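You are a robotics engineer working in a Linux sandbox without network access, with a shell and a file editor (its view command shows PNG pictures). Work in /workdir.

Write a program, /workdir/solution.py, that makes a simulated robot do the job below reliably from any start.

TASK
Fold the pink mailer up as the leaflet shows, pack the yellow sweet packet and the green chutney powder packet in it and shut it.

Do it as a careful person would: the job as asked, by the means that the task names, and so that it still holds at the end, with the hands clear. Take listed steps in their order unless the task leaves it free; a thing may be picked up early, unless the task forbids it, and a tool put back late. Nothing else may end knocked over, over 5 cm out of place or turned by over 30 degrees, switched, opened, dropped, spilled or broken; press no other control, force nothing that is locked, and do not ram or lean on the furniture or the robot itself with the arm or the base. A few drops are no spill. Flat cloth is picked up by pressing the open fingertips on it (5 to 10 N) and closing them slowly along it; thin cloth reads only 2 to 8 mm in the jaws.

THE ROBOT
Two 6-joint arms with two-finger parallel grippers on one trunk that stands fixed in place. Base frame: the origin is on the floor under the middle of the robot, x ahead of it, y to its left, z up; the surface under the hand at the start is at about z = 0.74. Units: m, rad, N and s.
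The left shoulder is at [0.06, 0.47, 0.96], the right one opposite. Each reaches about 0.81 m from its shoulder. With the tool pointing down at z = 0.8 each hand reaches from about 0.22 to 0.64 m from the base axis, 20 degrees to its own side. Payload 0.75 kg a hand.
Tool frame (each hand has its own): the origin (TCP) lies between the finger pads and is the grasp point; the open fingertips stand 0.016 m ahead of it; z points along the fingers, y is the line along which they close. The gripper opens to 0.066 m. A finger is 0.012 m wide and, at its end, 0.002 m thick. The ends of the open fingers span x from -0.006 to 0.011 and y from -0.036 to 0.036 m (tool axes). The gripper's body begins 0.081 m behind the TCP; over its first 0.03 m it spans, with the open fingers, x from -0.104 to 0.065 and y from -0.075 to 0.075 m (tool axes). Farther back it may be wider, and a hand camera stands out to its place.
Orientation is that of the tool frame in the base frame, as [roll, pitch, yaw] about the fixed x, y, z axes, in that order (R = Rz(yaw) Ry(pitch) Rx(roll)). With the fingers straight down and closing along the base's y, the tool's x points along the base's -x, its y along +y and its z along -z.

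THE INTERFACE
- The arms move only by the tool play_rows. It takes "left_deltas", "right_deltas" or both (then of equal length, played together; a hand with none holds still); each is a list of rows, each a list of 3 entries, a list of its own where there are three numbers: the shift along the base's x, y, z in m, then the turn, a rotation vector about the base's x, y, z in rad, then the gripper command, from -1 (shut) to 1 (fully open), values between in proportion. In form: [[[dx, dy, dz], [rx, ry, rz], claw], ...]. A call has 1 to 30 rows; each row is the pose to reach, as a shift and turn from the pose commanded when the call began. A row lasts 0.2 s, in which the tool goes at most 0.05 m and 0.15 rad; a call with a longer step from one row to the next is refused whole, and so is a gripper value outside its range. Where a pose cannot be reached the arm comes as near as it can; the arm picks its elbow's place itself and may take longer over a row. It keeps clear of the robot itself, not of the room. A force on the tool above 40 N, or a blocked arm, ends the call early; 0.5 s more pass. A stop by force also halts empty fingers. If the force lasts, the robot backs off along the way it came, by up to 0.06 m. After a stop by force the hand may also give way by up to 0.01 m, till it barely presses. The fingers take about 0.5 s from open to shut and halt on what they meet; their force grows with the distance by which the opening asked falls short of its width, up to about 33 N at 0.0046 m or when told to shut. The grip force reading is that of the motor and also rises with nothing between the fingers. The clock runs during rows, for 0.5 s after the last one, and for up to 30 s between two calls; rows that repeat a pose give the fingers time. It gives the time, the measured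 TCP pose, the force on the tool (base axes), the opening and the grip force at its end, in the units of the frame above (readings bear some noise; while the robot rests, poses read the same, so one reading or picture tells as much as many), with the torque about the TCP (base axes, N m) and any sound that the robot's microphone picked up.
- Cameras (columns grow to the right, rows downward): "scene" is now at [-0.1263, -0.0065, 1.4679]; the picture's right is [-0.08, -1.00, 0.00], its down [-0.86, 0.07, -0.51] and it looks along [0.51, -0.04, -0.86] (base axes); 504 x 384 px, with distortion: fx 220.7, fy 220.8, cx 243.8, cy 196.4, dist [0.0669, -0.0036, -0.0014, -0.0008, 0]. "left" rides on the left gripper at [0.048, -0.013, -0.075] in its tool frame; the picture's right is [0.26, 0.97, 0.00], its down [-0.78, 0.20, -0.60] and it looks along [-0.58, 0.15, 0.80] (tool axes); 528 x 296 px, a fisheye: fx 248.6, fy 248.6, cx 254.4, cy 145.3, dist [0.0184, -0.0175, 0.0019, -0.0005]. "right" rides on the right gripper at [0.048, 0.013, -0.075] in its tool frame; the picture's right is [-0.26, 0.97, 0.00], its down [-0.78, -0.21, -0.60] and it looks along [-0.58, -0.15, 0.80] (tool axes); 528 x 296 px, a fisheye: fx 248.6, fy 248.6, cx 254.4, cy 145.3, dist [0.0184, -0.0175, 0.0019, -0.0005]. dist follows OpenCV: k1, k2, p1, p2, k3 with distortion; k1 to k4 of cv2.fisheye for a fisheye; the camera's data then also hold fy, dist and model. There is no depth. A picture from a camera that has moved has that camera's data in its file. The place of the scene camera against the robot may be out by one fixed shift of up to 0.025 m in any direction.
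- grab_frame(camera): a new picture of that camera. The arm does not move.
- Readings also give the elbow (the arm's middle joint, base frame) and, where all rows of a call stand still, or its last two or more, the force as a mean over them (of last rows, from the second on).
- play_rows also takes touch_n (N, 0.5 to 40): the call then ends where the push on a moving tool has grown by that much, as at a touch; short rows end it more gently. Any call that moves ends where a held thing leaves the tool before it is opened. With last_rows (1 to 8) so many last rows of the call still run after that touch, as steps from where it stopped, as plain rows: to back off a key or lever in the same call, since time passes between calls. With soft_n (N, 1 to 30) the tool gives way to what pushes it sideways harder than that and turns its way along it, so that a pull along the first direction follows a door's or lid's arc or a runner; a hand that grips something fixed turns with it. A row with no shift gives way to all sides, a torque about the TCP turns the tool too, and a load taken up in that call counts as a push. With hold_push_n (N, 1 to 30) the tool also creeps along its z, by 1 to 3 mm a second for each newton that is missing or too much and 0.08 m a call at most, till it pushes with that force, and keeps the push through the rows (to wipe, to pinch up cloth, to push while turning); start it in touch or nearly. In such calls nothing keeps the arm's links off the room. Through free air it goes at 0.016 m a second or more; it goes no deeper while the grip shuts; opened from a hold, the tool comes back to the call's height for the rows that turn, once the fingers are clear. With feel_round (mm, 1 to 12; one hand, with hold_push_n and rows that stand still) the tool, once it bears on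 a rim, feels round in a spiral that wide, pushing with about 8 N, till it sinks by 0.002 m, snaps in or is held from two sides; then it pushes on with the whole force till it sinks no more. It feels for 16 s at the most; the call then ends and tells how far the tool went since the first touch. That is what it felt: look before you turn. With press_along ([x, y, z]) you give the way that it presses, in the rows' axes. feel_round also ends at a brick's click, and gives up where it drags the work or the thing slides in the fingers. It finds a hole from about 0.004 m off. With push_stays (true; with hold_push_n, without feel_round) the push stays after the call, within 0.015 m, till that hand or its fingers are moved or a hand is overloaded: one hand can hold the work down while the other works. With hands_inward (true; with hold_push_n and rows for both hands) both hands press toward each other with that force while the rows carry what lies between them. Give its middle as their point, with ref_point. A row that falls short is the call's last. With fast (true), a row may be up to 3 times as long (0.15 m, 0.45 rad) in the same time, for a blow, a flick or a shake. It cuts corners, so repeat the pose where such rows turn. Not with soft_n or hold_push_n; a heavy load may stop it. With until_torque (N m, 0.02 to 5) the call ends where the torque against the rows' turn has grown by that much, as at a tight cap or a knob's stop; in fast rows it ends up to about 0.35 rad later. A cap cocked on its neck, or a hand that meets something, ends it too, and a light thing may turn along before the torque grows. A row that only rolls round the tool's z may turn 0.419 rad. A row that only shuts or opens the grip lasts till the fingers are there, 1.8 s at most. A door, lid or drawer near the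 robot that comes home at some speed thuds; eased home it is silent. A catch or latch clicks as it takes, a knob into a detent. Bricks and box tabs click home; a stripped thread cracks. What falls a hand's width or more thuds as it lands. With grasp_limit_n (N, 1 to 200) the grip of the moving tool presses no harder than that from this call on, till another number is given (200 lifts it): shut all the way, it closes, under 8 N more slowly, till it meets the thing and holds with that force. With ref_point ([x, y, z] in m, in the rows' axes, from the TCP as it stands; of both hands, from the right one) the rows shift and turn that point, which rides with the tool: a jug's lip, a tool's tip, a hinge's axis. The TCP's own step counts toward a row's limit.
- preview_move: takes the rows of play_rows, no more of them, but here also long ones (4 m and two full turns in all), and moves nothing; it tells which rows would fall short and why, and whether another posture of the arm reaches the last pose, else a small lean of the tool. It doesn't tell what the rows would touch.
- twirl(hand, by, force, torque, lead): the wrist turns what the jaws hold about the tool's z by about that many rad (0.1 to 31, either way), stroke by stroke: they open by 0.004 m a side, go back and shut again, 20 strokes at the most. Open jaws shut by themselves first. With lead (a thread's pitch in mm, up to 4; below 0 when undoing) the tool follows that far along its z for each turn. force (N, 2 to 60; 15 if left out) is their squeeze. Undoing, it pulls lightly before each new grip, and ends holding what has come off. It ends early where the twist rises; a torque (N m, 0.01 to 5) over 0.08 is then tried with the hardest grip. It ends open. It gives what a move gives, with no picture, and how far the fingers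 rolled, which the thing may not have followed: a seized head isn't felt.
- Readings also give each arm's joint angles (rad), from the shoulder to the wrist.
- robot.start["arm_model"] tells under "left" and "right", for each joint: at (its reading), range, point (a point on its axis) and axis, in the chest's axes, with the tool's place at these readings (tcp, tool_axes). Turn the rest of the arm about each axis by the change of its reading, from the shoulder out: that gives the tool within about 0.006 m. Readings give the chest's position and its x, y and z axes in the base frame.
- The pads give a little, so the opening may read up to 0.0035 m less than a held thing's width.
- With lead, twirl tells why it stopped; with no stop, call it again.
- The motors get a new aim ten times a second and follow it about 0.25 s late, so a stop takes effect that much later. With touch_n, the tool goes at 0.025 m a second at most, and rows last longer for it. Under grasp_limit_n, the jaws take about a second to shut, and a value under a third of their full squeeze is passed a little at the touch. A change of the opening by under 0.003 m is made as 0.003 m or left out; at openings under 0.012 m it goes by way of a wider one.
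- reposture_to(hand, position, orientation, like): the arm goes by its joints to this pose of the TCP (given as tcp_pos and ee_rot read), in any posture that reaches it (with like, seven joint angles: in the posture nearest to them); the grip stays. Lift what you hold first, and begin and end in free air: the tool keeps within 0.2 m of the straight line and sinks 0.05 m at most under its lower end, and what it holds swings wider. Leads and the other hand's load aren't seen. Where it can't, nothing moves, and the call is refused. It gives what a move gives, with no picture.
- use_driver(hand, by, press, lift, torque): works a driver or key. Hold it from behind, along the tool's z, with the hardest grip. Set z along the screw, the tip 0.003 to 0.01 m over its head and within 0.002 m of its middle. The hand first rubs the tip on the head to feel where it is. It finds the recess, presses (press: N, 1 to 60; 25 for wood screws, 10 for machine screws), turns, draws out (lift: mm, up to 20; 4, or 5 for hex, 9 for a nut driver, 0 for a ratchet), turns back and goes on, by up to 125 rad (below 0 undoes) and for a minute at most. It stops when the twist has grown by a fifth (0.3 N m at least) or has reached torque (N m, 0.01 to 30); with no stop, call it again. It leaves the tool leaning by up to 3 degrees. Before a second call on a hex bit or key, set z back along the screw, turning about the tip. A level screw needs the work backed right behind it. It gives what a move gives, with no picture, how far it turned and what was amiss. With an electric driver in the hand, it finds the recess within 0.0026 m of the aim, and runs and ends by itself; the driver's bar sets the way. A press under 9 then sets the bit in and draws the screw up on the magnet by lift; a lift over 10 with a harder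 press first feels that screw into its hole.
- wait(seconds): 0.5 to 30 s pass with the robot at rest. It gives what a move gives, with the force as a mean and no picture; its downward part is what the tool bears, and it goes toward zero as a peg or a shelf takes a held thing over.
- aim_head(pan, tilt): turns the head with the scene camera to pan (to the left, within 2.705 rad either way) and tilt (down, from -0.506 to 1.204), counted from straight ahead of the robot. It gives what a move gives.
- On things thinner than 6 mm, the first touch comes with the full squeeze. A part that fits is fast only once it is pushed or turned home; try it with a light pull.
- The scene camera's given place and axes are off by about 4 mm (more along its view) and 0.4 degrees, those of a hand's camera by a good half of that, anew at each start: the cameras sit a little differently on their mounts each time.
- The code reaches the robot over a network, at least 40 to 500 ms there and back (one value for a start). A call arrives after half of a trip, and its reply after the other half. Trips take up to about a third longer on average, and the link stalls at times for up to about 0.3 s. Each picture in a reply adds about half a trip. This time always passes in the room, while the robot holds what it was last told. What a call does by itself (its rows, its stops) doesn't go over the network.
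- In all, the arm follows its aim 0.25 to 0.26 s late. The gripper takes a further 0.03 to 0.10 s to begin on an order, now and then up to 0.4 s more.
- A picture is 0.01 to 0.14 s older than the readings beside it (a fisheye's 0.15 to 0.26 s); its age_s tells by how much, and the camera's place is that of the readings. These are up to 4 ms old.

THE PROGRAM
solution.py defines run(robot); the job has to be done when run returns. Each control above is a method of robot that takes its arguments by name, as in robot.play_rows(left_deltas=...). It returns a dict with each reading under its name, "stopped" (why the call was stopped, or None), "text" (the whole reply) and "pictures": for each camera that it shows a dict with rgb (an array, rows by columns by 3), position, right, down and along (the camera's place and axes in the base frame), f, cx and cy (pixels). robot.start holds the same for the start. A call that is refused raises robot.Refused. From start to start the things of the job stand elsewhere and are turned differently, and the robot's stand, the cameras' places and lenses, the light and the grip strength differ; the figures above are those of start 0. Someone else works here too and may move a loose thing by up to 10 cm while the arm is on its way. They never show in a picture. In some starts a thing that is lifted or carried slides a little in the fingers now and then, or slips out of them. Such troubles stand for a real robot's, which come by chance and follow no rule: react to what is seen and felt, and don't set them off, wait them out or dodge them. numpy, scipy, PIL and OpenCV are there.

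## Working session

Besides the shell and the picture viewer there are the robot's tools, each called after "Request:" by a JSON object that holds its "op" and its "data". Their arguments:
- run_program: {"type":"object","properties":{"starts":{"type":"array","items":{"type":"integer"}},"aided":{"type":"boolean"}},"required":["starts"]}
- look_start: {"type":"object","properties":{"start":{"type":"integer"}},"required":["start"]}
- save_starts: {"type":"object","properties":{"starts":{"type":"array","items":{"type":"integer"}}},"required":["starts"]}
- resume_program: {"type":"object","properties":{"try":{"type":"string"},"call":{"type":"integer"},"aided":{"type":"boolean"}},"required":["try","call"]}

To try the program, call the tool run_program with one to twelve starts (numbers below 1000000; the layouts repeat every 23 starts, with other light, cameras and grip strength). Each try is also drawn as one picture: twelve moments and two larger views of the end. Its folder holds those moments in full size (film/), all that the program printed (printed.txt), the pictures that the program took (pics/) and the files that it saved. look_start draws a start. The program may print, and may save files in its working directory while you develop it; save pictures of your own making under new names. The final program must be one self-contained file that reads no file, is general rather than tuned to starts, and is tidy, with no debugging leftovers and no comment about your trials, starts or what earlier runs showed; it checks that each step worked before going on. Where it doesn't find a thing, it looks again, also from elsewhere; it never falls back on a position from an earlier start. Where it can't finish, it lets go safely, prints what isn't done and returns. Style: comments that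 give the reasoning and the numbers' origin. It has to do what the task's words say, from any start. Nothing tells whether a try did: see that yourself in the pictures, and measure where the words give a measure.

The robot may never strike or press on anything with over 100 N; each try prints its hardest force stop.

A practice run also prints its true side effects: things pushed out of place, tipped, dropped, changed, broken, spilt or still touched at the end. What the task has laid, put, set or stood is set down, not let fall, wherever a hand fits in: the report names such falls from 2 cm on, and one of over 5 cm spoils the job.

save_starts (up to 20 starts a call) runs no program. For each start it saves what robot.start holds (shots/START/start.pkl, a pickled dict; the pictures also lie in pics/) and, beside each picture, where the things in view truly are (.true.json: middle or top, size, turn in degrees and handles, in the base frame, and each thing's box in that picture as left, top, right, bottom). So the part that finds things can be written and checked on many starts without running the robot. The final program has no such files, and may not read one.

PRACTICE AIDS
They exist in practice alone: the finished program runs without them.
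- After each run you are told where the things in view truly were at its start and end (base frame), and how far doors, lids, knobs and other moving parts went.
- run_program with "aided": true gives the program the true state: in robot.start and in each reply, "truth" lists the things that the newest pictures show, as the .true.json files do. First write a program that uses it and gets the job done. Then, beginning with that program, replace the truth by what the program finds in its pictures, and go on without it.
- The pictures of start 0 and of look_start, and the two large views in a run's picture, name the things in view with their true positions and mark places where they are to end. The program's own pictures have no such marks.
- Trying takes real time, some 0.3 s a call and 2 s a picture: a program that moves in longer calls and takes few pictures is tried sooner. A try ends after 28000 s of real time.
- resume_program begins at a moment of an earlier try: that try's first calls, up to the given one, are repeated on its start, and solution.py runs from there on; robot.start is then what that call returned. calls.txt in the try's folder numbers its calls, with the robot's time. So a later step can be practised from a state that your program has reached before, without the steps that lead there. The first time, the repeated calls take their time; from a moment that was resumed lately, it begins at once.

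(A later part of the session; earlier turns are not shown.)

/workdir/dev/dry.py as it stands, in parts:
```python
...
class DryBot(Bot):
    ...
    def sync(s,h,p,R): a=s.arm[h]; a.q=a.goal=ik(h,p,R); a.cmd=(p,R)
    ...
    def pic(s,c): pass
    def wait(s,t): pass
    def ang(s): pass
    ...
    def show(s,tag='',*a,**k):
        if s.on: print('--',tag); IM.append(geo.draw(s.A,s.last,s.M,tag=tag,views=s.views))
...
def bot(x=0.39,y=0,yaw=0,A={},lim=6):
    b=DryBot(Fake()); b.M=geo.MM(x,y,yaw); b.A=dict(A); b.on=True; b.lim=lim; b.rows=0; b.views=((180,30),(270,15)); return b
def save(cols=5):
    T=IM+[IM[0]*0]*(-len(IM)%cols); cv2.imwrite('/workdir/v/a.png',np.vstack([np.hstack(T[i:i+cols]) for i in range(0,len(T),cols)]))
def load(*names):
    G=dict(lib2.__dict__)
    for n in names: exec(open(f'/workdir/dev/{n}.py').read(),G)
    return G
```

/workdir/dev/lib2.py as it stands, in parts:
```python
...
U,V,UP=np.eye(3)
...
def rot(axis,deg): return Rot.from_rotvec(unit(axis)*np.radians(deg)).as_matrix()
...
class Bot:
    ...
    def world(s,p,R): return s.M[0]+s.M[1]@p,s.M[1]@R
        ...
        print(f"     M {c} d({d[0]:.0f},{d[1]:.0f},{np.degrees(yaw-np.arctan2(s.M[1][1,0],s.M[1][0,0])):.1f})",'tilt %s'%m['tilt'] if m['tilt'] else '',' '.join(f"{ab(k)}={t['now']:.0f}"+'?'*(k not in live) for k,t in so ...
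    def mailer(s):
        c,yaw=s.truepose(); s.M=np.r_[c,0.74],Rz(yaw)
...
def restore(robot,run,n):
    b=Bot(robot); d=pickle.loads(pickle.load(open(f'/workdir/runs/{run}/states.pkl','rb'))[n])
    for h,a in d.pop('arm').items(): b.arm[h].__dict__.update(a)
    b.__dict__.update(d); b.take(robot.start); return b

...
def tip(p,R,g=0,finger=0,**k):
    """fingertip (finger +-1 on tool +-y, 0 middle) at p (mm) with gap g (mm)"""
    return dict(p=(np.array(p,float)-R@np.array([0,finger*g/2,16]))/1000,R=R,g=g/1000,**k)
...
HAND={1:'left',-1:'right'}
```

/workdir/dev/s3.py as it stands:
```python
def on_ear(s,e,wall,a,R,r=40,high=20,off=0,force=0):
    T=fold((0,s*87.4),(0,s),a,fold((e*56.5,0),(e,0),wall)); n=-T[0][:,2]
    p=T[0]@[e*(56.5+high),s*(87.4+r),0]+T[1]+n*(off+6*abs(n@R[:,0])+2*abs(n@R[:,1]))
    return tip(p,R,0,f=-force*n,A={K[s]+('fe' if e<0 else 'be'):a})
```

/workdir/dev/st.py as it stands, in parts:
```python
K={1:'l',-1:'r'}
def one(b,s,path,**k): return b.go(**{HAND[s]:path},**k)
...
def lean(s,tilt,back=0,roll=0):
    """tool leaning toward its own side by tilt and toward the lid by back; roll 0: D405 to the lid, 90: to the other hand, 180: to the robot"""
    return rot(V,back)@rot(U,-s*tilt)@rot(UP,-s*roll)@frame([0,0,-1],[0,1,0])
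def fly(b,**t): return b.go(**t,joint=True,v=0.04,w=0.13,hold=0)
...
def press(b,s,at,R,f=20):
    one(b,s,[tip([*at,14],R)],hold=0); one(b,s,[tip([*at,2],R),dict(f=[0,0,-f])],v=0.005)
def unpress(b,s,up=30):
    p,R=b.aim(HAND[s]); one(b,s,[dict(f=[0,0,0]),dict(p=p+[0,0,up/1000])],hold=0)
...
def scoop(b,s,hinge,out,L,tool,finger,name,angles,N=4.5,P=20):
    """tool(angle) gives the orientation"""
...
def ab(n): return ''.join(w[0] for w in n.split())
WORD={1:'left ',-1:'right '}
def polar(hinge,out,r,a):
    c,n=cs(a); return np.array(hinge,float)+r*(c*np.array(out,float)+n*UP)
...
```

```bash
cd /workdir; cat >> dev/s3.py <<'E'
def ears(b,s):
    h=HAND[s]; RH=lean(-s,18,0,160)
    def tool(e,a): return rot(UP,-s*e*(8-a/8))@lean(s,48,0,0 if e>0 else 60)
    fly(b,**{HAND[-s]:tip([-10,-s*30,100],RH),h:tip([-85,s*165,90],tool(-1,0))})
    press(b,-s,[-10,-s*20],RH)
    for e in (-1,1):
        wall=b.T['front wall' if e<0 else 'back wall']['now'] if not DRY else 80
        at=lambda a,**k:on_ear(s,e,wall,a,tool(e,a),**k)
        one(b,s,[at(0,r=75,high=45,off=16),at(0,off=14)],hold=0)
        one(b,s,[at(a,force=a/90) for a in (10,30,50,70,90)],v=0.012); b.show('90',[h]); b.ang()
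        one(b,s,[at(a,force=1.5) for a in (105,120,130)],v=0.008); b.show('130',[h]); b.ang()
        one(b,s,[at(a,force=2) for a in (140,)],v=0.008); b.show('140',[h]); b.pic(h); b.ang(); b.wait(11); b.ang()
        one(b,s,[at(a) for a in (120,100,80,65)]+[at(65,off=35,high=30)|dict(A={K[s]+('fe' if e<0 else 'be'):82})],v=0.015,hold=0); b.show('ear',[h]); b.ang()
        one(b,s,[tip([0,s*165,60],tool(1,0))],hold=0)
    unpress(b,-s,90)
E
cat > dev/p2.py <<'E'
from dry import *
G=load('st','s1','s2','s3'); b=bot(0.385,A={'bw':80,'fw':81,'llw':8}); 
b.sync('left',*b.world(*list(G['fork'](1,70,90,165,25,0).values())[:2])); b.sync('right',*b.world(np.array([-0.012,-0.135,0.066]),G['lean'](-1,45,-10,70)))
G['ears'](b,1); G['ears'](b,-1); save(6)
E
cd dev; python3 p2.py
```

```text
  L[-61 140 32] f+/lfe:-4
-- 90
-- 130
-- 140
-- ear
  L[ 62 140 32] f-/lbe:-4
-- 90
-- 130
-- 140
-- ear
~  L[-12 95 85] rail/llw:-5
  R[ -61 -140  32] f-/rfe:-4
-- 90
-- 130
-- 140
-- ear
  R[ 62 -140  32] f+/rbe:-4
-- 90
-- 130
-- 140
-- ear
```

View /workdir/v/a.png

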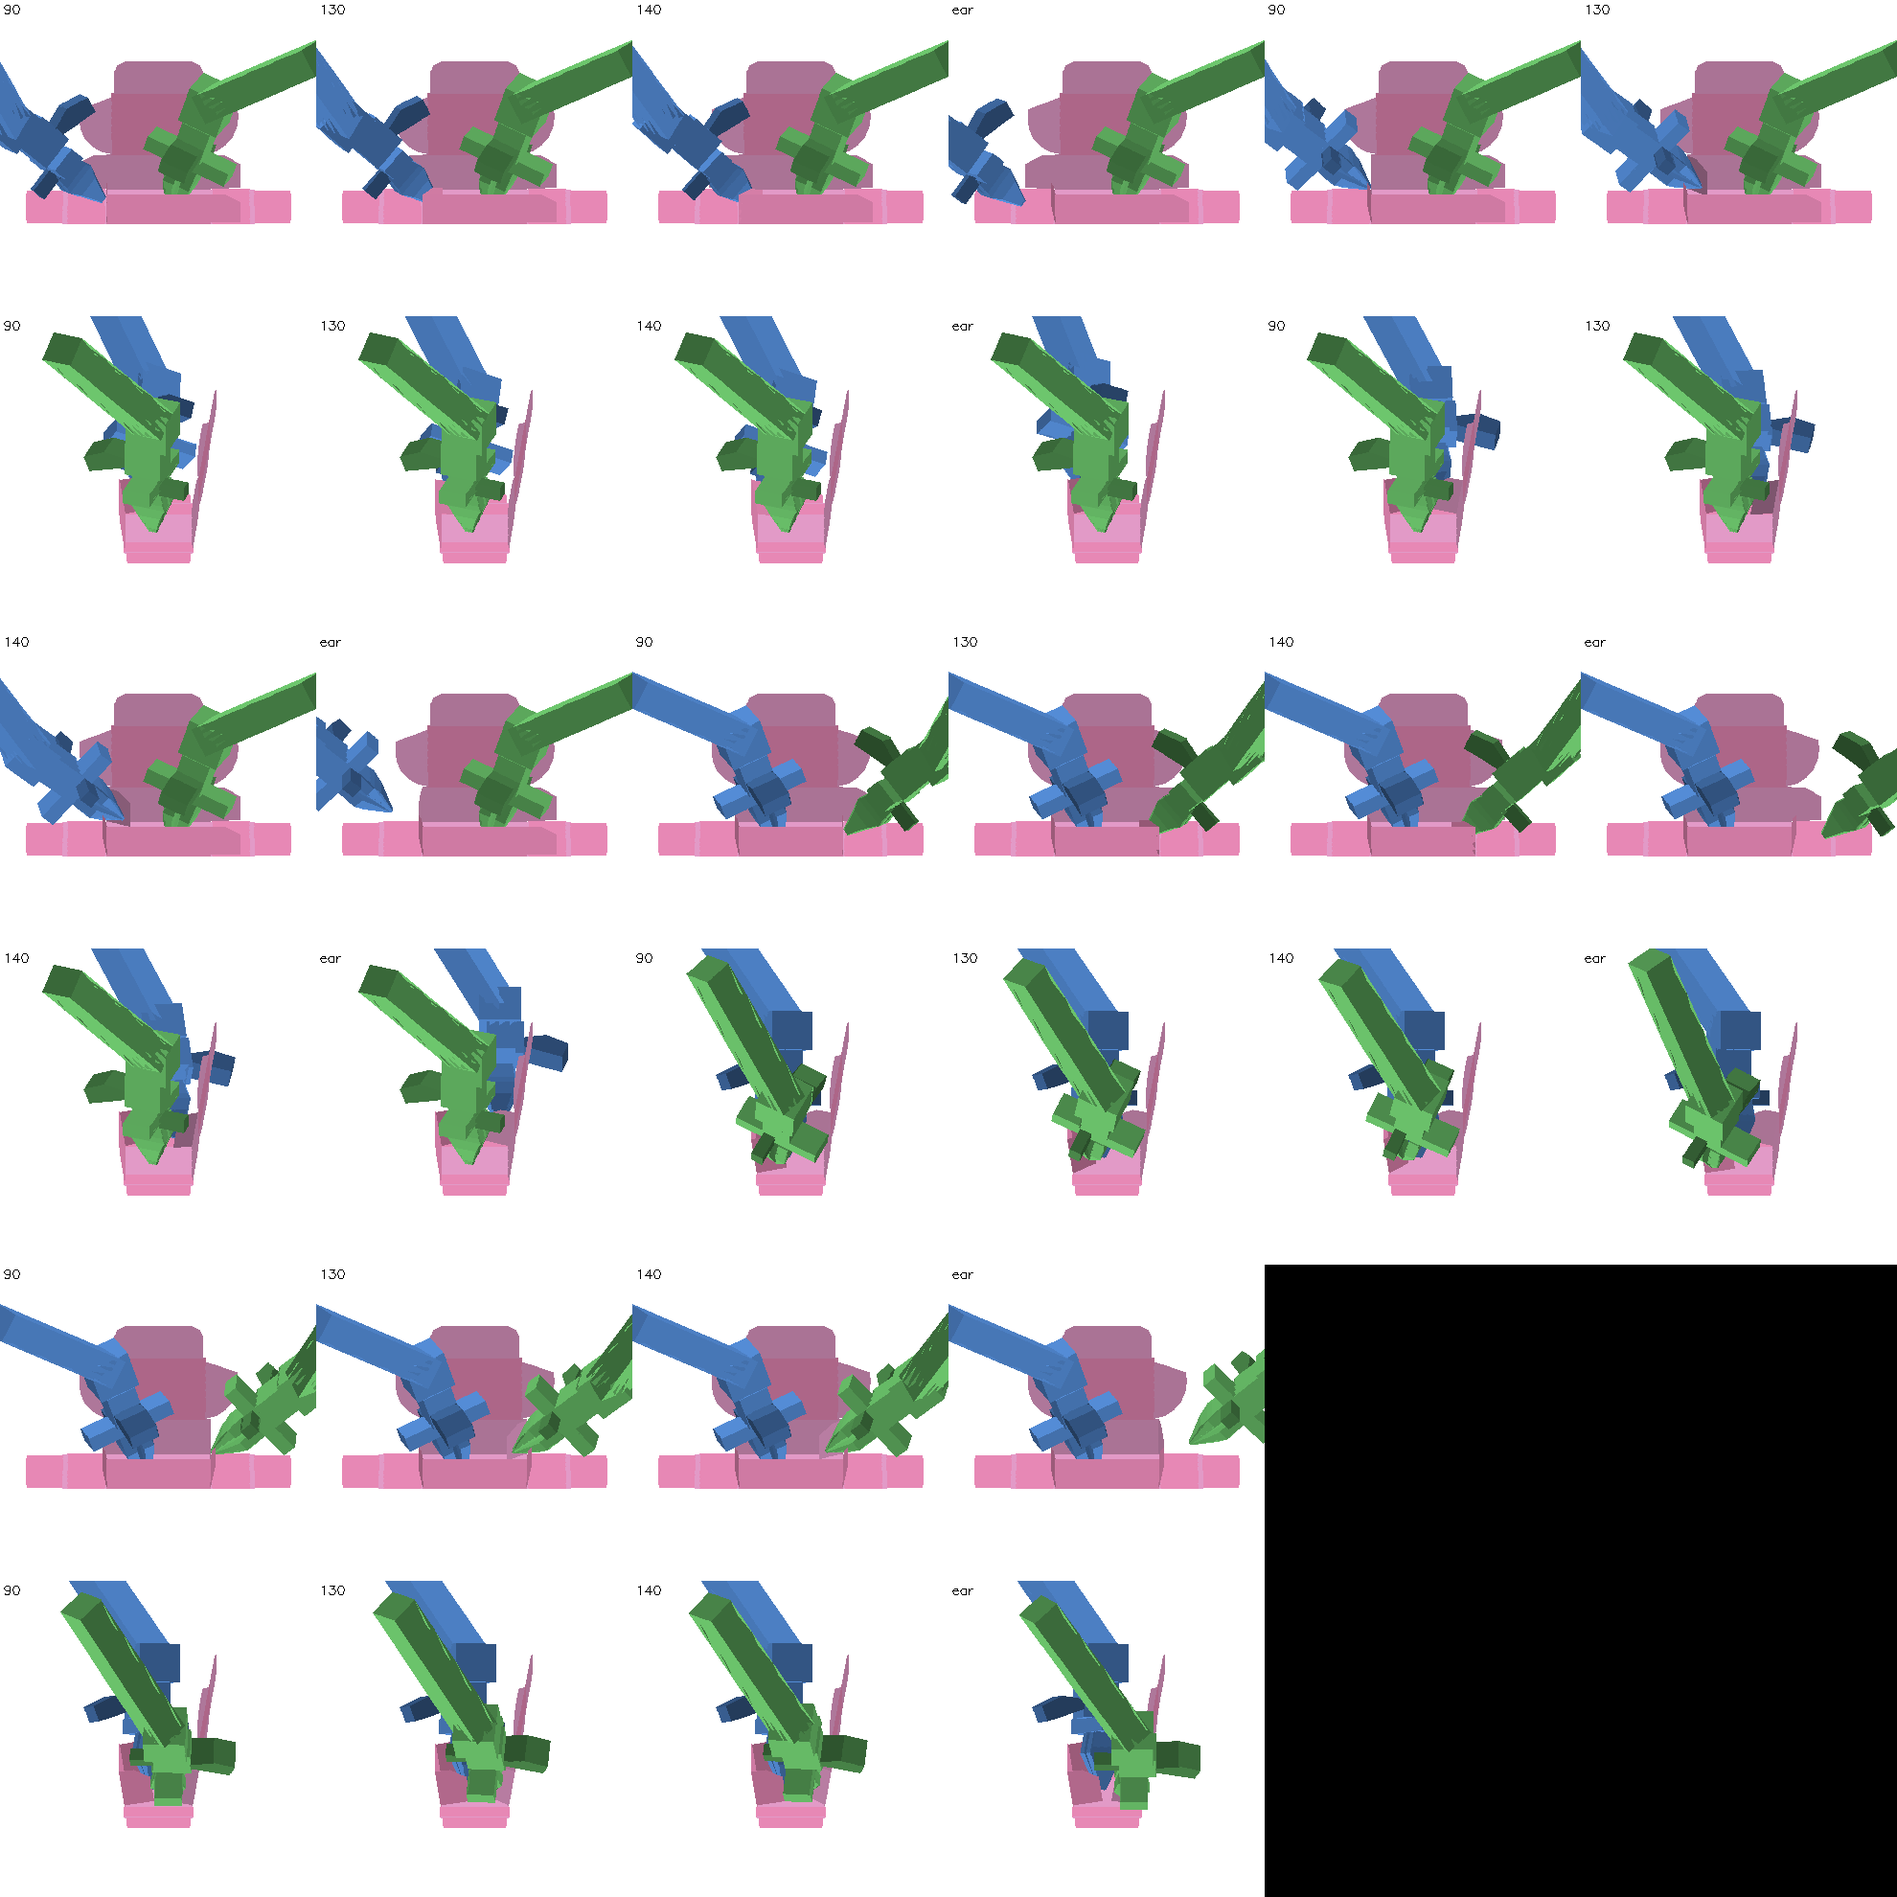

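```bash
cd /workdir; python3 - <<'E'
s=open('dev/s3.py').read()
s=s.replace("""    fly(b,**{HAND[-s]:tip([-10,-s*30,100],RH),h:tip([-85,s*165,90],tool(-1,0))})""","""    fly(b,**{HAND[-s]:[tip([-40,-s*160,100],lean(-s,25,0,140)),tip([-15,-s*25,95],RH)],h:[tip([-40,s*160,100],lean(s,25,0,90)),tip([-85,s*165,90],tool(-1,0))]})""")
open('dev/s3.py','w').write(s)
E
cd dev; python3 p2.py | grep -v '^--'; cd ..; cat > dev/r.py <<'E'
def run(robot):
    b=restore(robot,'030_start3',79); unpress(b,-1,50); b.pic('scene'); b.ang(); b.mailer(); ears(b,1); b.pic('scene'); b.ang(); b.mailer(); b.show('left ears'); ears(b,-1); b.pic('scene'); b.ang(); b.mailer(); b.show('ears')
E
./mk lib2 st s1 s2 s3 r
```

```text
  L[-61 140 32] f+/lfe:-4
  L[ 62 140 32] f-/lbe:-4
  R[ -61 -140  32] f-/rfe:-4
  R[ 62 -140  32] f+/rbe:-4
```

Request:
{"op": "resume_program", "data": {"try": "030_start3", "call": 79, "aided": true}}

```text
start 3: the program ran to its end; ended at 286 s after 44 calls; force stops 0; side effects: none; picture: runs/031_start3/film.png
truly, at the start (base frame, m): pink mailer middle [0.334, -0.015, 0.741], turned -90.0 degrees; yellow sweet packet middle [0.421, 0.314, 0.751], turned 158.0 degrees; pink mailer inside top [0.338, -0.015, 0.743], turned -90.0 degrees; green chutney powder packet middle [0.551, -0.204, 0.749], turned -39.0 degrees; pink mailer left wall top middle [0.334, 0.143, 0.741], turned to 0.0 degrees (shut 90.0, open 0.0); pink mailer left inner wall middle [0.334, 0.177, 0.741], turned to 0.0 degrees (shut 90.0, open 0.0); pink mailer left back ear middle [0.421, 0.098, 0.741], turned to 0.0 degrees (shut 90.0, open 0.0); pink mailer left outer wall middle [0.334, 0.108, 0.741], turned to -0.0 degrees (shut 90.0, open 0.0); pink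 mailer left lid wing middle [0.509, 0.088, 0.741], turned to 0.0 degrees (shut 90.0, open 0.0); pink mailer left front ear middle [0.248, 0.098, 0.741], turned to -0.0 degrees (shut 90.0, open 0.0); pink mailer back wall middle [0.423, -0.015, 0.741], turned to -0.0 degrees (shut 90.0, open 0.0); pink mailer lid middle [0.509, -0.015, 0.741], turned to -0.0 degrees (shut 90.0, open 0.0); pink mailer front wall middle [0.247, -0.015, 0.741], turned to 0.0 degrees (shut 90.0, open 0.0); pink mailer tuck flap middle [0.592, -0.015, 0.741], turned to -0.0 degrees (shut 90.0, open 0.0); pink mailer right back ear middle [0.421, -0.127, 0.741], turned to 0.0 degrees (shut 90.0, open 0.0); pink mailer right outer wall middle [0.334, -0.137, 0.741], turned to -0.0 degrees (shut 90.0, open 0.0)
truly, at the end (base frame, m): pink mailer middle [0.382, 0.003, 0.741], turned -88.0 degrees; yellow sweet packet middle [0.421, 0.314, 0.751], turned 158.0 degrees; pink mailer inside top [0.386, 0.003, 0.743], turned -88.0 degrees; green chutney powder packet middle [0.551, -0.204, 0.749], turned -39.0 degrees; pink mailer right inner wall middle [0.389, -0.188, 0.742], turned to 0.0 degrees (shut 90.0, open 0.0); pink mailer right wall top middle [0.388, -0.154, 0.742], turned to 0.9 degrees (shut 90.0, open 0.0); pink mailer right outer wall middle [0.387, -0.119, 0.742], turned to 0.0 degrees (shut 90.0, open 0.0); pink mailer left front ear middle [0.337, 0.089, 0.778], turned to 89.9 degrees (shut 90.0, open 0.0); pink mailer front wall middle [0.316, 0.001, 0.771], turned to 71.1 degrees (shut 90.0, open 0.0); pink mailer right back ear middle [0.431, -0.087, 0.779], turned to 79.5 degrees (shut 90.0, open 0.0); pink mailer right front ear middle [0.343, -0.085, 0.778], turned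 to 91.4 degrees (shut 90.0, open 0.0); pink mailer left back ear middle [0.424, 0.097, 0.779], turned to 78.9 degrees (shut 90.0, open 0.0); pink mailer back wall middle [0.451, 0.006, 0.771], turned to 68.0 degrees (shut 90.0, open 0.0); pink mailer lid middle [0.483, 0.007, 0.851], turned to -0.6 degrees (shut 90.0, open 0.0); pink mailer right lid wing middle [0.487, -0.096, 0.851], turned to 0.0 degrees (shut 90.0, open 0.0); pink mailer left lid wing middle [0.477, 0.109, 0.852], turned to 6.6 degrees (shut 90.0, open 0.0)
truly, parts that move: pink mailer left wall top turns from 90 (shut) to 0 (open) degrees: 0 at the start, 0 to 0.5 on the way, 0.5 at the end; pink mailer left inner wall turns from 90 (shut) to 0 (open) degrees: 0 at the start, 0 to 0 on the way, -0 at the end; pink mailer left back ear turns from 90 (shut) to 0 (open) degrees: 0 at the start, -3.2 to 133 on the way, 78.9 at the end; pink mailer left outer wall turns from 90 (shut) to 0 (open) degrees: -0 at the start, -0 to 1.9 on the way, 0 at the end; pink mailer left lid wing turns from 90 (shut) to 0 (open) degrees: 0 at the start, 0 to 10 on the way, 6.6 at the end; pink mailer left front ear turns from 90 (shut) to 0 (open) degrees: -0 at the start, -4.5 to 150.7 on the way, 89.9 at the end; pink mailer back wall turns from 90 (shut) to 0 (open) degrees: -0 at the start, -0 to 84.5 on the way, 68 at the end; pink mailer lid turns from 90 (shut) to 0 (open) degrees: -0 at the start, -0.6 to 0.1 on the way, -0.6 at the end
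3] d(0,0,-0.0)  bw=79 fw=70 lbe=-1 lfe=90 llw=7? rbe=-1 rfe=3 rwt=1
[94] 90 L [18.7 88.1 28.8] e[-2.6 -2.3 -0.1] f[ 2 -1 -2] g0
     M [0.382 0.003] d(0,0,-0.0)  bw=79 fw=70 lbe=90 lfe=90 llw=7 rbe=-1 rfe=3 rwt=1
[95] 130 L [28.7 65.2 28.8] e[ 1.7 -0.5 1.1] f[-2 4 2] g0
     M [0.382 0.003] d(0,0,-0.0)  bw=71 fw=70 lbe=123 lfe=90 llw=7 rbe=-1 rfe=3 rwt=1?
[96] 140 L [35. 61.3 28.2] e[4.1 0.7 1.3] f[-2 2 2] g0
     M [0.382 0.003] d(0,0,-0.0)  bw=69 fw=70 lbe=133 lfe=90 llw=7 rbe=-1 rfe=3 rwt=1?
     M [0.382 0.003] d(0,0,-0.0)  bw=69 fw=70 lbe=133 lfe=90 llw=7 rbe=-1 rfe=3 rwt=1?
[99] ear L [ 43.5 139.7 34.6] e[-0. -1. 0.] f[ 2 -2 -3] g0
     M [0.382 0.003] d(0,0,-0.0)  bw=69 fw=70 lbe=79 lfe=90 llw=7 rbe=-1 rfe=3 rwt=1
     M [0.382 0.003] d(0,0,-0.0)  bw=69 fw=70 lbe=79 lfe=90 llw=7 rbe=-1 rfe=3 rwt=1?
[102] left ears L [ 0.3 164.4 60.2] e[ 0.3 -0.6 0.1] f[ 3 -1 -2] g0 R [-10. -17.7 92.7] e[-0.1 2.3 0.7] f[ 0 0 -2] g0
[107] 90 R [-26.9 -92.1 34.2] e[-1.1 0.8 0.3] f[-2 -2 2] g0
     M [0.382 0.003] d(0,0,-0.0)  bw=69 fw=76 lbe=79 lfe=90 llw=7? rbe=-1 rfe=85 rwt=1
[108] 130 R [-38.2 -59.4 31.5] e[-5.4 4.7 0.1] f[-2 -2 2] g0
     M [0.382 0.003] d(0,0,-0.0)  bw=69 fw=72 lbe=79 lfe=90 llw=7? rbe=-1 rfe=137 rwt=1
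[109] 140 R [-44. -53.6 29.4] e[-6.8 5. -0.3] f[-1 -1 2] g0
     M [0.382 0.003] d(0,0,-0.0)  bw=69 fw=71 lbe=79 lfe=90 llw=7? rbe=-1 rfe=152 rwt=1
     M [0.382 0.003] d(0,0,-0.0)  bw=69 fw=71 lbe=79 lfe=90 llw=7? rbe=-1 rfe=153 rwt=1
[112] ear R [ -48.6 -141.4 37. ] e[0.6 0.2 1. ] f[ 2 0 -1] g0
     M [0.382 0.003] d(0,0,-0.0)  bw=69 fw=71 lbe=79 lfe=90 llw=7? rbe=-1 rfe=91 rwt=1
[115] 90 R [ 25. -87.8 36.2] e[-1.3 2.5 2. ] f[ 3 0 -2] g0
     M [0.382 0.004] d(0,1,-0.0)  bw=70 fw=71 lbe=79 lfe=90 llw=7? rbe=90 rfe=91 rwt=1
[116] 130 R [ 31.7 -65. 32.5] e[-0.3 0.5 0.5] f[-2 -3 2] g0
     M [0.382 0.004] d(0,1,-0.0)  bw=70 fw=71 lbe=79 lfe=90 llw=7? rbe=126 rfe=91 rwt=1
[117] 140 R [ 36.2 -60.8 31.6] e[ 0.5 -0.6 0.9] f[-2 -3 3] g0
     M [0.382 0.004] d(0,1,-0.0)  bw=68 fw=71 lbe=79 lfe=90 llw=7? rbe=134 rfe=91 rwt=1
     M [0.382 0.004] d(0,1,-0.0)  bw=68 fw=71 lbe=79 lfe=90 llw=7? rbe=134 rfe=91 rwt=1
[120] ear R [ 49.9 -141.3 37.1] e[ 0.7 -0.6 0.9] f[ 0 1 -1] g0
     M [0.382 0.004] d(0,1,-0.0)  bw=68 fw=71 lbe=79 lfe=90 llw=7? rbe=80 rfe=91 rwt=1
     M [0.382 0.003] d(0,0,-0.0)  bw=68 fw=71 lbe=79 lfe=90 llw=7 rbe=80 rfe=91 rwt=1
[123] ears L [-8.8 19.5 90.7] e[ 1.1 -0.4 -1.4] f[ 0 1 -2] g0 R [ -0.2 -165.6 59.9] e[-0.2 -0.6 -0.1] f[ 2 1 -2] g0
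```

```bash
cd /workdir
cat > dev/s4.py <<'E'
def raise_side(b,s):
    h=HAND[s]; k=K[s]; RH=lean(-s,12,0,160); out=s*V; H=[0,s*90.8,1.3]; F=(0,s*0.033,0.016)
    fly(b,**{HAND[-s]:[tip([-30,-s*130,150],lean(-s,20,0,140)),tip([-10,-s*8,130],RH)],h:[tip([-20,s*190,150],lean(s,20,0,60),66,s),tip([0,s*226,60],lean(s,15),66,s)]})
    press(b,-s,[-5,-s*8],RH)
    scoop(b,s,[0,s*90.8,0],out,129.5,lambda t:lean(s,15),s,WORD[s]+'outer wall',((2,5),(9,),(13,),(17,)),N=3)
    at=lambda a,r,g=66,tilt=61,**k:tip(polar(H,out,r,a)+polar([0,0,0],out,1.3,a-90),lean(s,tilt),g,s,A={K[s]+'ow':a},**k)
    one(b,s,[tip([0,s*232,25],lean(s,35),66,s),tip([0,s*232,8],lean(s,61),66,s),tip([0,s*228,2],lean(s,61),66,s)],hold=0)
    one(b,s,[at(1,112)],v=0.008); b.show('under',[h],F); b.ang(); b.pic(h)
    one(b,s,[at(a,112,f=polar([0,0,0],out,0.7,a+90)) for a in (8,16,30,45)],v=0.012); b.show('45',[h],F); b.ang()
    one(b,s,[at(60,106,56),at(75,100,46),at(85,96,42),at(93,94,40,f=-1.5*out)],v=0.012); b.show('93',[h],(0,s*0.02,0.016)); b.pic(h); b.ang(); b.wait(10); b.ang()
    one(b,s,[at(80,98,44,f=0*U),at(60,106,56),at(45,112),at(40,150)|dict(A={k+'ow':55,k+'wt':6,k+'iw':6})],v=0.02,hold=0); b.show('side up',[h],F); b.ang()
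    unpress(b,-s,120)
def roll_path(s):
    out=s*V; P=[]
    def lead(p,tilt,g,A,**k): return tip([0,s*p[0],p[1]],lean(s,tilt,0,160*0),g,-s,A={K[s]+n:a for n,a in zip(('ow','wt','iw'),A)},**k)
    return lead
E
cat > dev/p2.py <<'E'
from dry import *
G=load('st','s1','s2','s3','s4'); b=bot(0.385,A={'bw':70,'fw':70,'llw':8,'lfe':88,'rfe':88,'lbe':82,'rbe':82}); 
b.sync('left',*b.world(np.array([-0.01,0.02,0.108]),G['lean'](1,18,0,160))); b.sync('right',*b.world(np.array([0,-0.175,0.07]),G['lean'](-1,48,0,0)))
G['raise_side'](b,-1); G['raise_side'](b,1); save(6)
E
cd dev; python3 p2.py
```

```text
right outer wall 
-- scooped
  R[  0 -201  39] f-/riw:-4
-- under
  R[  0 -200  52] f-/riw:-5
-- 45
  LR rail/f+:18
-- 93
-- side up
left outer wall 
-- scooped
  L[ 0 201 39] f+/liw:-4
-- under
  L[ 0 200 52] f+/liw:-5
-- 45
  LR f-/rail:18
-- 93
-- side up
```

```bash
cd /workdir; cat > dev/r.py <<'E'
def run(robot):
    b=restore(robot,'031_start3',123); raise_side(b,-1); b.pic('scene'); b.ang(); b.mailer(); b.show('right up')
    if b.T['right outer wall']['now']<30: return
    raise_side(b,1); b.pic('scene'); b.ang(); b.mailer(); b.show('sides up')
E
sed -i "s/print(f\"     M {c} d/print(f\"   d/; s/{s.r\[h+\"_grip_width\"\]\*1000:.0f}'/{s.r[h+\"_grip_width\"]*1000:.0f}'/" dev/lib2.py
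python3 - <<'E'
s=open('/workdir/dev/lib2.py').read()
old=s[s.index("        print(f\"   d("):s.index("    def mailer(s)")]
new='''        now={ab(k):round(t['now']) for k,t in sorted(s.T.items()) if 'now' in t}; was=getattr(s,'was',{}); s.was=now
        print(f"   d({d[0]:.0f},{d[1]:.0f},{np.degrees(yaw-np.arctan2(s.M[1][1,0],s.M[1][0,0])):.1f})",'tilt %s'%m['tilt'] if m['tilt'] else '',' '.join(f"{k}={a}" for k,a in now.items() if a!=was.get(k,0)),'| ?',*[ab(k) for k,t in s.T.items() if 'now' in t and k not in live and ab(k) in getattr(s,'watch',())])
'''
s=s.replace(old,new); open('/workdir/dev/lib2.py','w').write(s)
E
tail -3 runs/031_start3/calls.txt; ./mk lib2 st s1 s2 s3 s4 r
```

```text
121 283.4 s play_rows
122 285.8 s play_rows
123 285.8 s grab_frame
```

Request:
{"op": "resume_program", "data": {"try": "031_start3", "call": 123, "aided": true}}

```text
start 3: the program ran to its end; ended at 331 s after 22 calls; force stops 0; side effects: none; picture: runs/032_start3/film.png
truly, at the start (base frame, m): pink mailer middle [0.334, -0.015, 0.741], turned -90.0 degrees; yellow sweet packet middle [0.421, 0.314, 0.751], turned 158.0 degrees; pink mailer inside top [0.338, -0.015, 0.743], turned -90.0 degrees; green chutney powder packet middle [0.551, -0.204, 0.749], turned -39.0 degrees; pink mailer left wall top middle [0.334, 0.143, 0.741], turned to 0.0 degrees (shut 90.0, open 0.0); pink mailer left inner wall middle [0.334, 0.177, 0.741], turned to 0.0 degrees (shut 90.0, open 0.0); pink mailer left back ear middle [0.421, 0.098, 0.741], turned to 0.0 degrees (shut 90.0, open 0.0); pink mailer left outer wall middle [0.334, 0.108, 0.741], turned to -0.0 degrees (shut 90.0, open 0.0); pink mailer left lid wing middle [0.509, 0.088, 0.741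], turned to 0.0 degrees (shut 90.0, open 0.0); pink mailer left front ear middle [0.248, 0.098, 0.741], turned to -0.0 degrees (shut 90.0, open 0.0); pink mailer back wall middle [0.423, -0.015, 0.741], turned to -0.0 degrees (shut 90.0, open 0.0); pink mailer lid middle [0.509, -0.015, 0.741], turned to -0.0 degrees (shut 90.0, open 0.0); pink mailer front wall middle [0.247, -0.015, 0.741], turned to 0.0 degrees (shut 90.0, open 0.0); pink mailer tuck flap middle [0.592, -0.015, 0.741], turned to -0.0 degrees (shut 90.0, open 0.0); pink mailer right back ear middle [0.421, -0.127, 0.741], turned to 0.0 degrees (shut 90.0, open 0.0); pink mailer right outer wall middle [0.334, -0.137, 0.741], turned to -0.0 degrees (shut 90.0, open 0.0)
truly, at the end (base frame, m): pink mailer middle [0.382, 0.003, 0.741], turned -88.0 degrees; yellow sweet packet middle [0.421, 0.314, 0.751], turned 158.0 degrees; pink mailer inside top [0.386, 0.003, 0.743], turned -88.0 degrees; green chutney powder packet middle [0.551, -0.204, 0.749], turned -39.0 degrees; pink mailer lid middle [0.484, 0.007, 0.851], turned to -0.6 degrees (shut 90.0, open 0.0); pink mailer front wall middle [0.316, 0.001, 0.771], turned to 71.1 degrees (shut 90.0, open 0.0); pink mailer left front ear middle [0.337, 0.089, 0.778], turned to 89.9 degrees (shut 90.0, open 0.0); pink mailer right inner wall middle [0.39, -0.188, 0.743], turned to 1.0 degrees (shut 90.0, open 0.0); pink mailer back wall middle [0.451, 0.006, 0.771], turned to 68.0 degrees (shut 90.0, open 0.0); pink mailer left back ear middle [0.424, 0.097, 0.779], turned to 78.9 degrees (shut 90.0, open 0.0); pink mailer left lid wing middle [0.477, 0.11, 0.852], turned to 6.6 degrees (shut 90.0, open 0.0); pink mailer right wall top middle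 [0.388, -0.154, 0.742], turned to 0.9 degrees (shut 90.0, open 0.0); pink mailer tuck flap middle [0.515, 0.008, 0.927], turned to 0.0 degrees (shut 90.0, open 0.0); pink mailer right lid wing middle [0.488, -0.096, 0.851], turned to 0.0 degrees (shut 90.0, open 0.0); pink mailer right front ear middle [0.343, -0.085, 0.778], turned to 91.4 degrees (shut 90.0, open 0.0); pink mailer right back ear middle [0.431, -0.087, 0.779], turned to 79.5 degrees (shut 90.0, open 0.0)
truly, parts that move: pink mailer left wall top turns from 90 (shut) to 0 (open) degrees: 0 at the start, 0 to 0.5 on the way, 0.5 at the end; pink mailer left inner wall turns from 90 (shut) to 0 (open) degrees: 0 at the start, 0 to 0 on the way, -0 at the end; pink mailer left back ear turns from 90 (shut) to 0 (open) degrees: 0 at the start, -1.1 to 133 on the way, 78.9 at the end; pink mailer left outer wall turns from 90 (shut) to 0 (open) degrees: -0 at the start, -0 to -0 on the way, 0 at the end; pink mailer left lid wing turns from 90 (shut) to 0 (open) degrees: 0 at the start, 0 to 6.6 on the way, 6.6 at the end; pink mailer left front ear turns from 90 (shut) to 0 (open) degrees: -0 at the start, -1 to 150.7 on the way, 89.9 at the end; pink mailer back wall turns from 90 (shut) to 0 (open) degrees: -0 at the start, -0 to 78.7 on the way, 68 at the end; pink mailer lid turns from 90 (shut) to 0 (open) degrees: -0 at the start, -0.6 to -0 on the way, -0.6 at the end
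right outer wall (r134.4,a0.0,s-1.7) d0,0 w0.0 |(r130.1,a-0.1,s-1.7) d0,0 w0.0 |(r129.3,a4.3,s-1.7) d0,0 w2.7 |(r128.6,a8.5,s-1.7) d0,0 w3.2 |(r127.8,a13.2,s-1.7) d0,0 w4.4 |(r126.6,a17.1,s-1.7) d0,0 w5.4 |
[133] scooped R [ -1.9 -185.9 44.2] e[-2. 1.8 -0.1] f[-1 -6 -1] g54
   d(0,0,0.0)  bw=68 fw=71 lbe=79 lfe=90 llw=7 l=-1 rbe=80 rfe=91 | ?
[137] under R [ 9.3 -221.1 0.4] e[ 9.3 -18.4 -1.6] f[ -3 -12 7] g64
   d(0,0,0.0)   | ?
[139] 45 R [ -0.9 -168.8 79.8] e[-1. 2.1 0.2] f[ 0 0 -2] g64
   d(0,0,0.0)  riw=1 rwt=1 | ?
[140] 93 R [ -4. -81.4 96.5] e[-4. 5.8 1.2] f[-2 -1 2] g42
   d(0,0,0.0)   | ?
   d(0,0,0.0)   | ?
[143] side up R [ 0.6 -207.4 97.1] e[ 0.6 -0.9 0.4] f[ 3 1 -2] g66
   d(0,0,0.0)   | ?
   d(0,0,-0.0)   | ?
[145] right up L [ -4.6 9.6 122.4] e[0.1 1.9 0.2] f[-1 0 -2] g0 R [ 0.1 -191.5 126.1] e[ 0.1 -1. 0.5] f[ 2 1 -3] g66
```

```bash
cd /workdir; python3 - <<'E'
s=open('/workdir/dev/s4.py').read()
old=s[s.index("    scoop(b,s,[0,s*90.8"):s.index("    unpress(b,-s,120)")]
new='''    scoop(b,s,[0,s*157,0],out,63.3,lambda t:lean(s,15),s,WORD[s]+'inner wall',((5,12),(20,30),(40,),(50,),(60,)),N=3.5)
    at=lambda a,r,g=66,tilt=61,**k:tip(polar(H,out,r,a)+polar([0,0,0],out,1.3,a-90),lean(s,tilt),g,s,A={K[s]+'ow':a,k0+'wt':12,k0+'iw':12},**k); k0=k
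    one(b,s,[tip([0,s*232,35],lean(s,35),66,s),tip([0,s*230,12],lean(s,61),66,s),tip([0,s*222,4],lean(s,61),66,s)],hold=0)
    one(b,s,[at(2.5,88)],v=0.008); b.show('under',[h],F); b.ang(); b.pic(h)
    up=lambda a,f:polar([0,0,0],out,f,a+90)
    one(b,s,[at(a,r,g,f=up(a,1)) for a,r,g in ((10,84,66),(20,76,66),(32,68,60),(45,60,40))],v=0.012); b.show('45',[h],(0,s*0.02,0.016)); b.ang()
    one(b,s,[at(a,54,0,f=up(a,2)) for a in (60,75,85,93)],v=0.012); b.show('93',[h]); b.pic(h); b.ang(); b.wait(10); b.ang()
    one(b,s,[at(80,54,0,f=0*U),at(60,54,0),at(42,56,0),at(25,110,0,45)|dict(A={k+'ow':55})],v=0.02,hold=0); b.show('side up',[h]); b.ang()
'''
s=s.replace(old,new); open('/workdir/dev/s4.py','w').write(s)
E
cd dev; python3 p2.py;  cd ..; ./mk lib2 st s1 s2 s3 s4 r
```

```text
right inner wall 
-- scooped
-- under
-- 45
-- 93
-- side up
left inner wall 
-- scooped
-- under
-- 45
-- 93
-- side up
```

Request:
{"op": "resume_program", "data": {"try": "031_start3", "call": 123, "aided": true}}

```text
start 3: the program ran to its end; ended at 381 s after 46 calls; force stops 1, the hardest at 60 N; side effects: sweet box right dust is still touched; sweet box left dust is still touched; sweet box left back ear is still touched; sweet box right inner is still touched; sweet box left side is still touched; picture: runs/033_start3/film.png
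truly, at the start (base frame, m): pink mailer middle [0.334, -0.015, 0.741], turned -90.0 degrees; yellow sweet packet middle [0.421, 0.314, 0.751], turned 158.0 degrees; pink mailer inside top [0.338, -0.015, 0.743], turned -90.0 degrees; green chutney powder packet middle [0.551, -0.204, 0.749], turned -39.0 degrees; pink mailer left wall top middle [0.334, 0.143, 0.741], turned to 0.0 degrees (shut 90.0, open 0.0); pink mailer left inner wall middle [0.334, 0.177, 0.741], turned to 0.0 degrees (shut 90.0, open 0.0); pink mailer left back ear middle [0.421, 0.098, 0.741], turned to 0.0 degrees (shut 90.0, open 0.0); pink mailer left outer wall middle [0.334, 0.108, 0.741], turned to -0.0 degrees (shut 90.0, open 0.0); pink mailer left lid wing middle [0.509, 0.088, 0.741], turned to 0.0 degrees (shut 90.0, open 0.0); pink mailer left front ear middle [0.248, 0.098, 0.741], turned to -0.0 degrees (shut 90.0, open 0.0); pink mailer back wall middle [0.423, -0.015, 0.741], turned to -0.0 degrees (shut 90.0, open 0.0); pink mailer lid middle [0.509, -0.015, 0.741], turned to -0.0 degrees (shut 90.0, open 0.0); pink mailer front wall middle [0.247, -0.015, 0.741], turned to 0.0 degrees (shut 90.0, open 0.0); pink mailer tuck flap middle [0.592, -0.015, 0.741], turned to -0.0 degrees (shut 90.0, open 0.0); pink mailer right back ear middle [0.421, -0.127, 0.741], turned to 0.0 degrees (shut 90.0, open 0.0); pink mailer right outer wall middle [0.334, -0.137, 0.741], turned to -0.0 degrees (shut 90.0, open 0.0)
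truly, at the end (base frame, m): pink mailer middle [0.27, -0.071, 0.787], turned 2.0 degrees; yellow sweet packet middle [0.421, 0.314, 0.751], turned 158.0 degrees; pink mailer inside top [0.269, -0.068, 0.791], turned 2.0 degrees; green chutney powder packet middle [0.551, -0.204, 0.749], turned -39.0 degrees; pink mailer right inner wall middle [0.421, -0.093, 0.861], turned to 4.8 degrees (shut 90.0, open 0.0); pink mailer right lid wing middle [0.362, 0.094, 0.824], turned to -13.5 degrees (shut 90.0, open 0.0); pink mailer right wall top middle [0.417, -0.077, 0.831], turned to 54.7 degrees (shut 90.0, open 0.0); pink mailer right outer wall middle [0.388, -0.072, 0.815], turned to 16.8 degrees (shut 90.0, open 0.0); pink mailer right back ear middle [0.352, 0.018, 0.842], turned to 79.0 degrees (shut 90.0, open 0.0); pink mailer right front ear middle [0.355, -0.117, 0.813], turned to 91.0 degrees (shut 90.0, open 0.0); pink mailer lid middle [0.261, 0.088, 0.813], turned to 42.7 degrees (shut 90.0, open 0.0); pink mailer back wall middle [0.265, 0.008, 0.803], turned to -49.9 degrees (shut 90.0, open 0.0); pink mailer tuck flap middle [0.254, 0.165, 0.843], turned to -1.0 degrees (shut 90.0, open 0.0); pink mailer front wall middle [0.273, -0.14, 0.784], turned to 80.5 degrees (shut 90.0, open 0.0); pink mailer left lid wing middle [0.178, 0.077, 0.821], turned to 88.0 degrees (shut 90.0, open 0.0); pink mailer left back ear middle [0.177, 0.013, 0.813], turned to 95.3 degrees (shut 90.0, open 0.0)
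truly, parts that move: pink mailer left wall top turns from 90 (shut) to 0 (open) degrees: 0 at the start, 0 to 0.5 on the way, 0.5 at the end; pink mailer left inner wall turns from 90 (shut) to 0 (open) degrees: 0 at the start, 0 to 0 on the way, 0 at the end; pink mailer left back ear turns from 90 (shut) to 0 (open) degrees: 0 at the start, 0 to 96.4 on the way, 95.3 at the end; pink mailer left outer wall turns from 90 (shut) to 0 (open) degrees: -0 at the start, -0 to 2.1 on the way, 2.1 at the end; pink mailer left lid wing turns from 90 (shut) to 0 (open) degrees: 0 at the start, 0 to 93.8 on the way, 88 at the end; pink mailer left front ear turns from 90 (shut) to 0 (open) degrees: -0 at the start, -0 to 89.9 on the way, 89.6 at the end; pink mailer back wall turns from 90 (shut) to 0 (open) degrees: -0 at the start, -60.7 to 68 on the way, -49.9 at the end; pink mailer lid turns from 90 (shut) to 0 (open) degrees: -0 at the start, -7.5 to 46.8 on the way, 42.7 at the end
[-1.1 -0.7 -0.4] f[-3 -1 2] g66
   d(0,0,0.0)  riw=7 row=2 rwt=7 | ?
[140] 45 R [ 2.7 -140.7 46.3] e[ 2.6 -6.5 3.5] f[ -7 -11 8] g39
   d(1,-0,0.0)  riw=8 row=42 rwt=8 | ?
[141] 93 R [ 2.8 -83.4 66.9] e[ 2.7 5.8 11.5] f[-3 -6 11] g2
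   d(1,1,0.0)  bw=67 fw=70 rbe=120 rfe=127 riw=-13 row=100 rwt=-60 | ?
   d(1,1,0.0)  bw=62 fw=67 rbe=117 rfe=126 riw=-9 row=101 rwt=-65 | ?
[144] side up R [ -12.8 -171.3 43.9] e[-12.8 19.7 -2.8] f[ 3 16 -10] g2
   d(-12,-22,-1.1) tilt 2 bw=63 low=2 rbe=79 rfe=91 riw=9 row=29 rwt=4 | ?
   d(2,-47,-1.1)  bw=64 riw=4 row=40 rwt=-1 | ?
[146] right up L [ -7.9 55.2 121. ] e[ 0. 0.6 -1.2] f[ 0 0 -1] g0 R [ 1.5 -143.2 47. ] e[0.7 0.7 0.3] f[ 2 1 -1] g2
  >> ['stopped in row 29 (right hand): the arm was blocked; the commanded pose is now the measured one']
  >> ['stopped in row 5 (right hand): the arm was blocked; the commanded pose is now the measured one']
  >> ['stopped in row 9 (right hand): the arm was blocked; the commanded pose is now the measured one']
left inner wall (r64.1,a5.4,s-4.7) d-114,-6 w-0.0 |(r52.7,a16.5,s-3.7) d-115,-7 w-0.0 |(r53.3,a27.2,s-2.1) d-115,-7 w-0.0 |(r54.7,a44.7,s3.2) d-115,-7 w-0.0 |(r57.7,a55.8,s2.9) d-115,-7 w-0.0 |(r60.9,a64.8,s3.4) d-115,-7 w-0.0 |(r63.9,a72.3,s3.6) d-115,-7 w-0.0 |
[157] scooped L [ -4.4 146.3 69.6] e[ -4.4 -11.7 8. ] f[-3 2 0] g63
   d(-114,-8,94.0) tilt 37 bw=-42 fw=81 lbe=96 llw=92 l=-6 rlw=-17 row=11 rwt=82 tf=-1 | ?
[161] under L [ 4.7 175.1 12.1] e[ 4.6 -3.6 8.2] f[-2 1 3] g66
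   d(-114,-8,94.0) tilt 37  | ?
[163] 45 L [ 4.7 128.2 56.7] e[ 4.7 -5.9 13.8] f[-2 2 1] g40
   d(-115,-13,92.8) tilt 37 bw=-36 lbe=94 llw=84 l=-3 riw=6 rlw=-11 row=-5 rwt=91 | ?
[164] 93 L [10.6 90.1 67.4] e[10.6 0.9 12. ] f[-2 10 4] g0
   d(-116,-32,92.4) tilt 36 bw=-60 fw=80 lbe=92 l=46 riw=10 rlw=-8 row=-18 rwt=97 | ?
   d(-116,-32,92.4) tilt 36 bw=-61 lbe=93 l=47 row=-20 rwt=98 | ?
  >> ['stopped in row 5 (left hand): the force on the tool passed its limit at 60 N (the readings are from after the stop); the commanded pose is now the measured one']
[167] side up L [ 5.5 107.5 58.6] e[-0. 0. -0.] f[ 8 -9 0] g2
   d(-115,-25,94.0) tilt 33 bw=-48 lbe=94 llw=94 l=37 riw=4 rlw=-3 row=6 rwt=85 | ?
  >> ['stopped in row 10 (right hand): the arm was blocked; the commanded pose is now the measured one']
   d(-117,-25,92.4) tilt 30 bw=-50 lbe=95 llw=88 l=43 riw=5 rlw=-14 row=17 rwt=55 | ?
[169] sides up L [ 123.7 -130.4 67.8] e[-3.2 -2.9 9.2] f[ 1 -1 1] g1 R [ -37. -148.6 98. ] e[-0. -0. 0.] f[ 1 -1 0] g15
```

```bash
cd /workdir; head -8 runs/033_start3/printed.txt | cut -c1-400; python3 dev/sheet.py last 3 0.8 124 146
```

```text
right inner wall (r68.2,a-0.1,s-2.0) d0,0 w0.0 |(r63.9,a-0.2,s-1.6) d0,0 w0.0 |(r63.4,a10.1,s-1.7) d0,0 w2.9 |(r63.3,a27.0,s-1.8) d0,0 w14.0 |(r56.6,a46.4,s-3.4) d0,0 w17.8 |(r57.7,a54.6,s-3.5) d0,0 w18.9 |(r58.9,a63.8,s-3.4) d0,0 w21.4 |
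[134] scooped R [ -3.8 -157.3 59.8] e[-3.9 5.2 -0.6] f[ 1 -3 -1] g53
   d(0,0,0.0)  bw=68 fw=71 lbe=79 lfe=90 llw=7 l=-1 rbe=80 rfe=91 riw=14 row=15 rwt=16 | ?
[138] under R [ -1. -179.5 3.4] e[-1.1 -0.7 -0.4] f[-3 -1 2] g66
   d(0,0,0.0)  riw=7 row=2 rwt=7 | ?
[140] 45 R [ 2.7 -140.7 46.3] e[ 2.6 -6.5 3.5] f[ -7 -11 8] g39
   d(1,-0,0.0)  riw=8 row=42 rwt=8 | ?
[141] 93 R [ 2.8 -83.4 66.9] e[ 2.7 5.8 11.5] f[-3 -6 11] g2Traceback (most recent call last):
  File "/workdir/dev/sheet.py", line 20, in <module>
    cv2.imwrite('/workdir/v/s.png',np.vstack([np.hstack(T[i:i+cols]) for i in range(0,len(T),cols)])); print(run,len(T))
                                   ~~~~~~~~~^^^^^^^^^^^^^^^^^^^^^^^^^^^^^^^^^^^^^^^^^^^^^^^^^^^^^^^^
    return _nx.concatenate(arrs, 0, dtype=dtype, casting=casting)
           ~~~~~~~~~~~~~~~^^^^^^^^^^^^^^^^^^^^^^^^^^^^^^^^^^^^^^^
ValueError: need at least one array to concatenate
```

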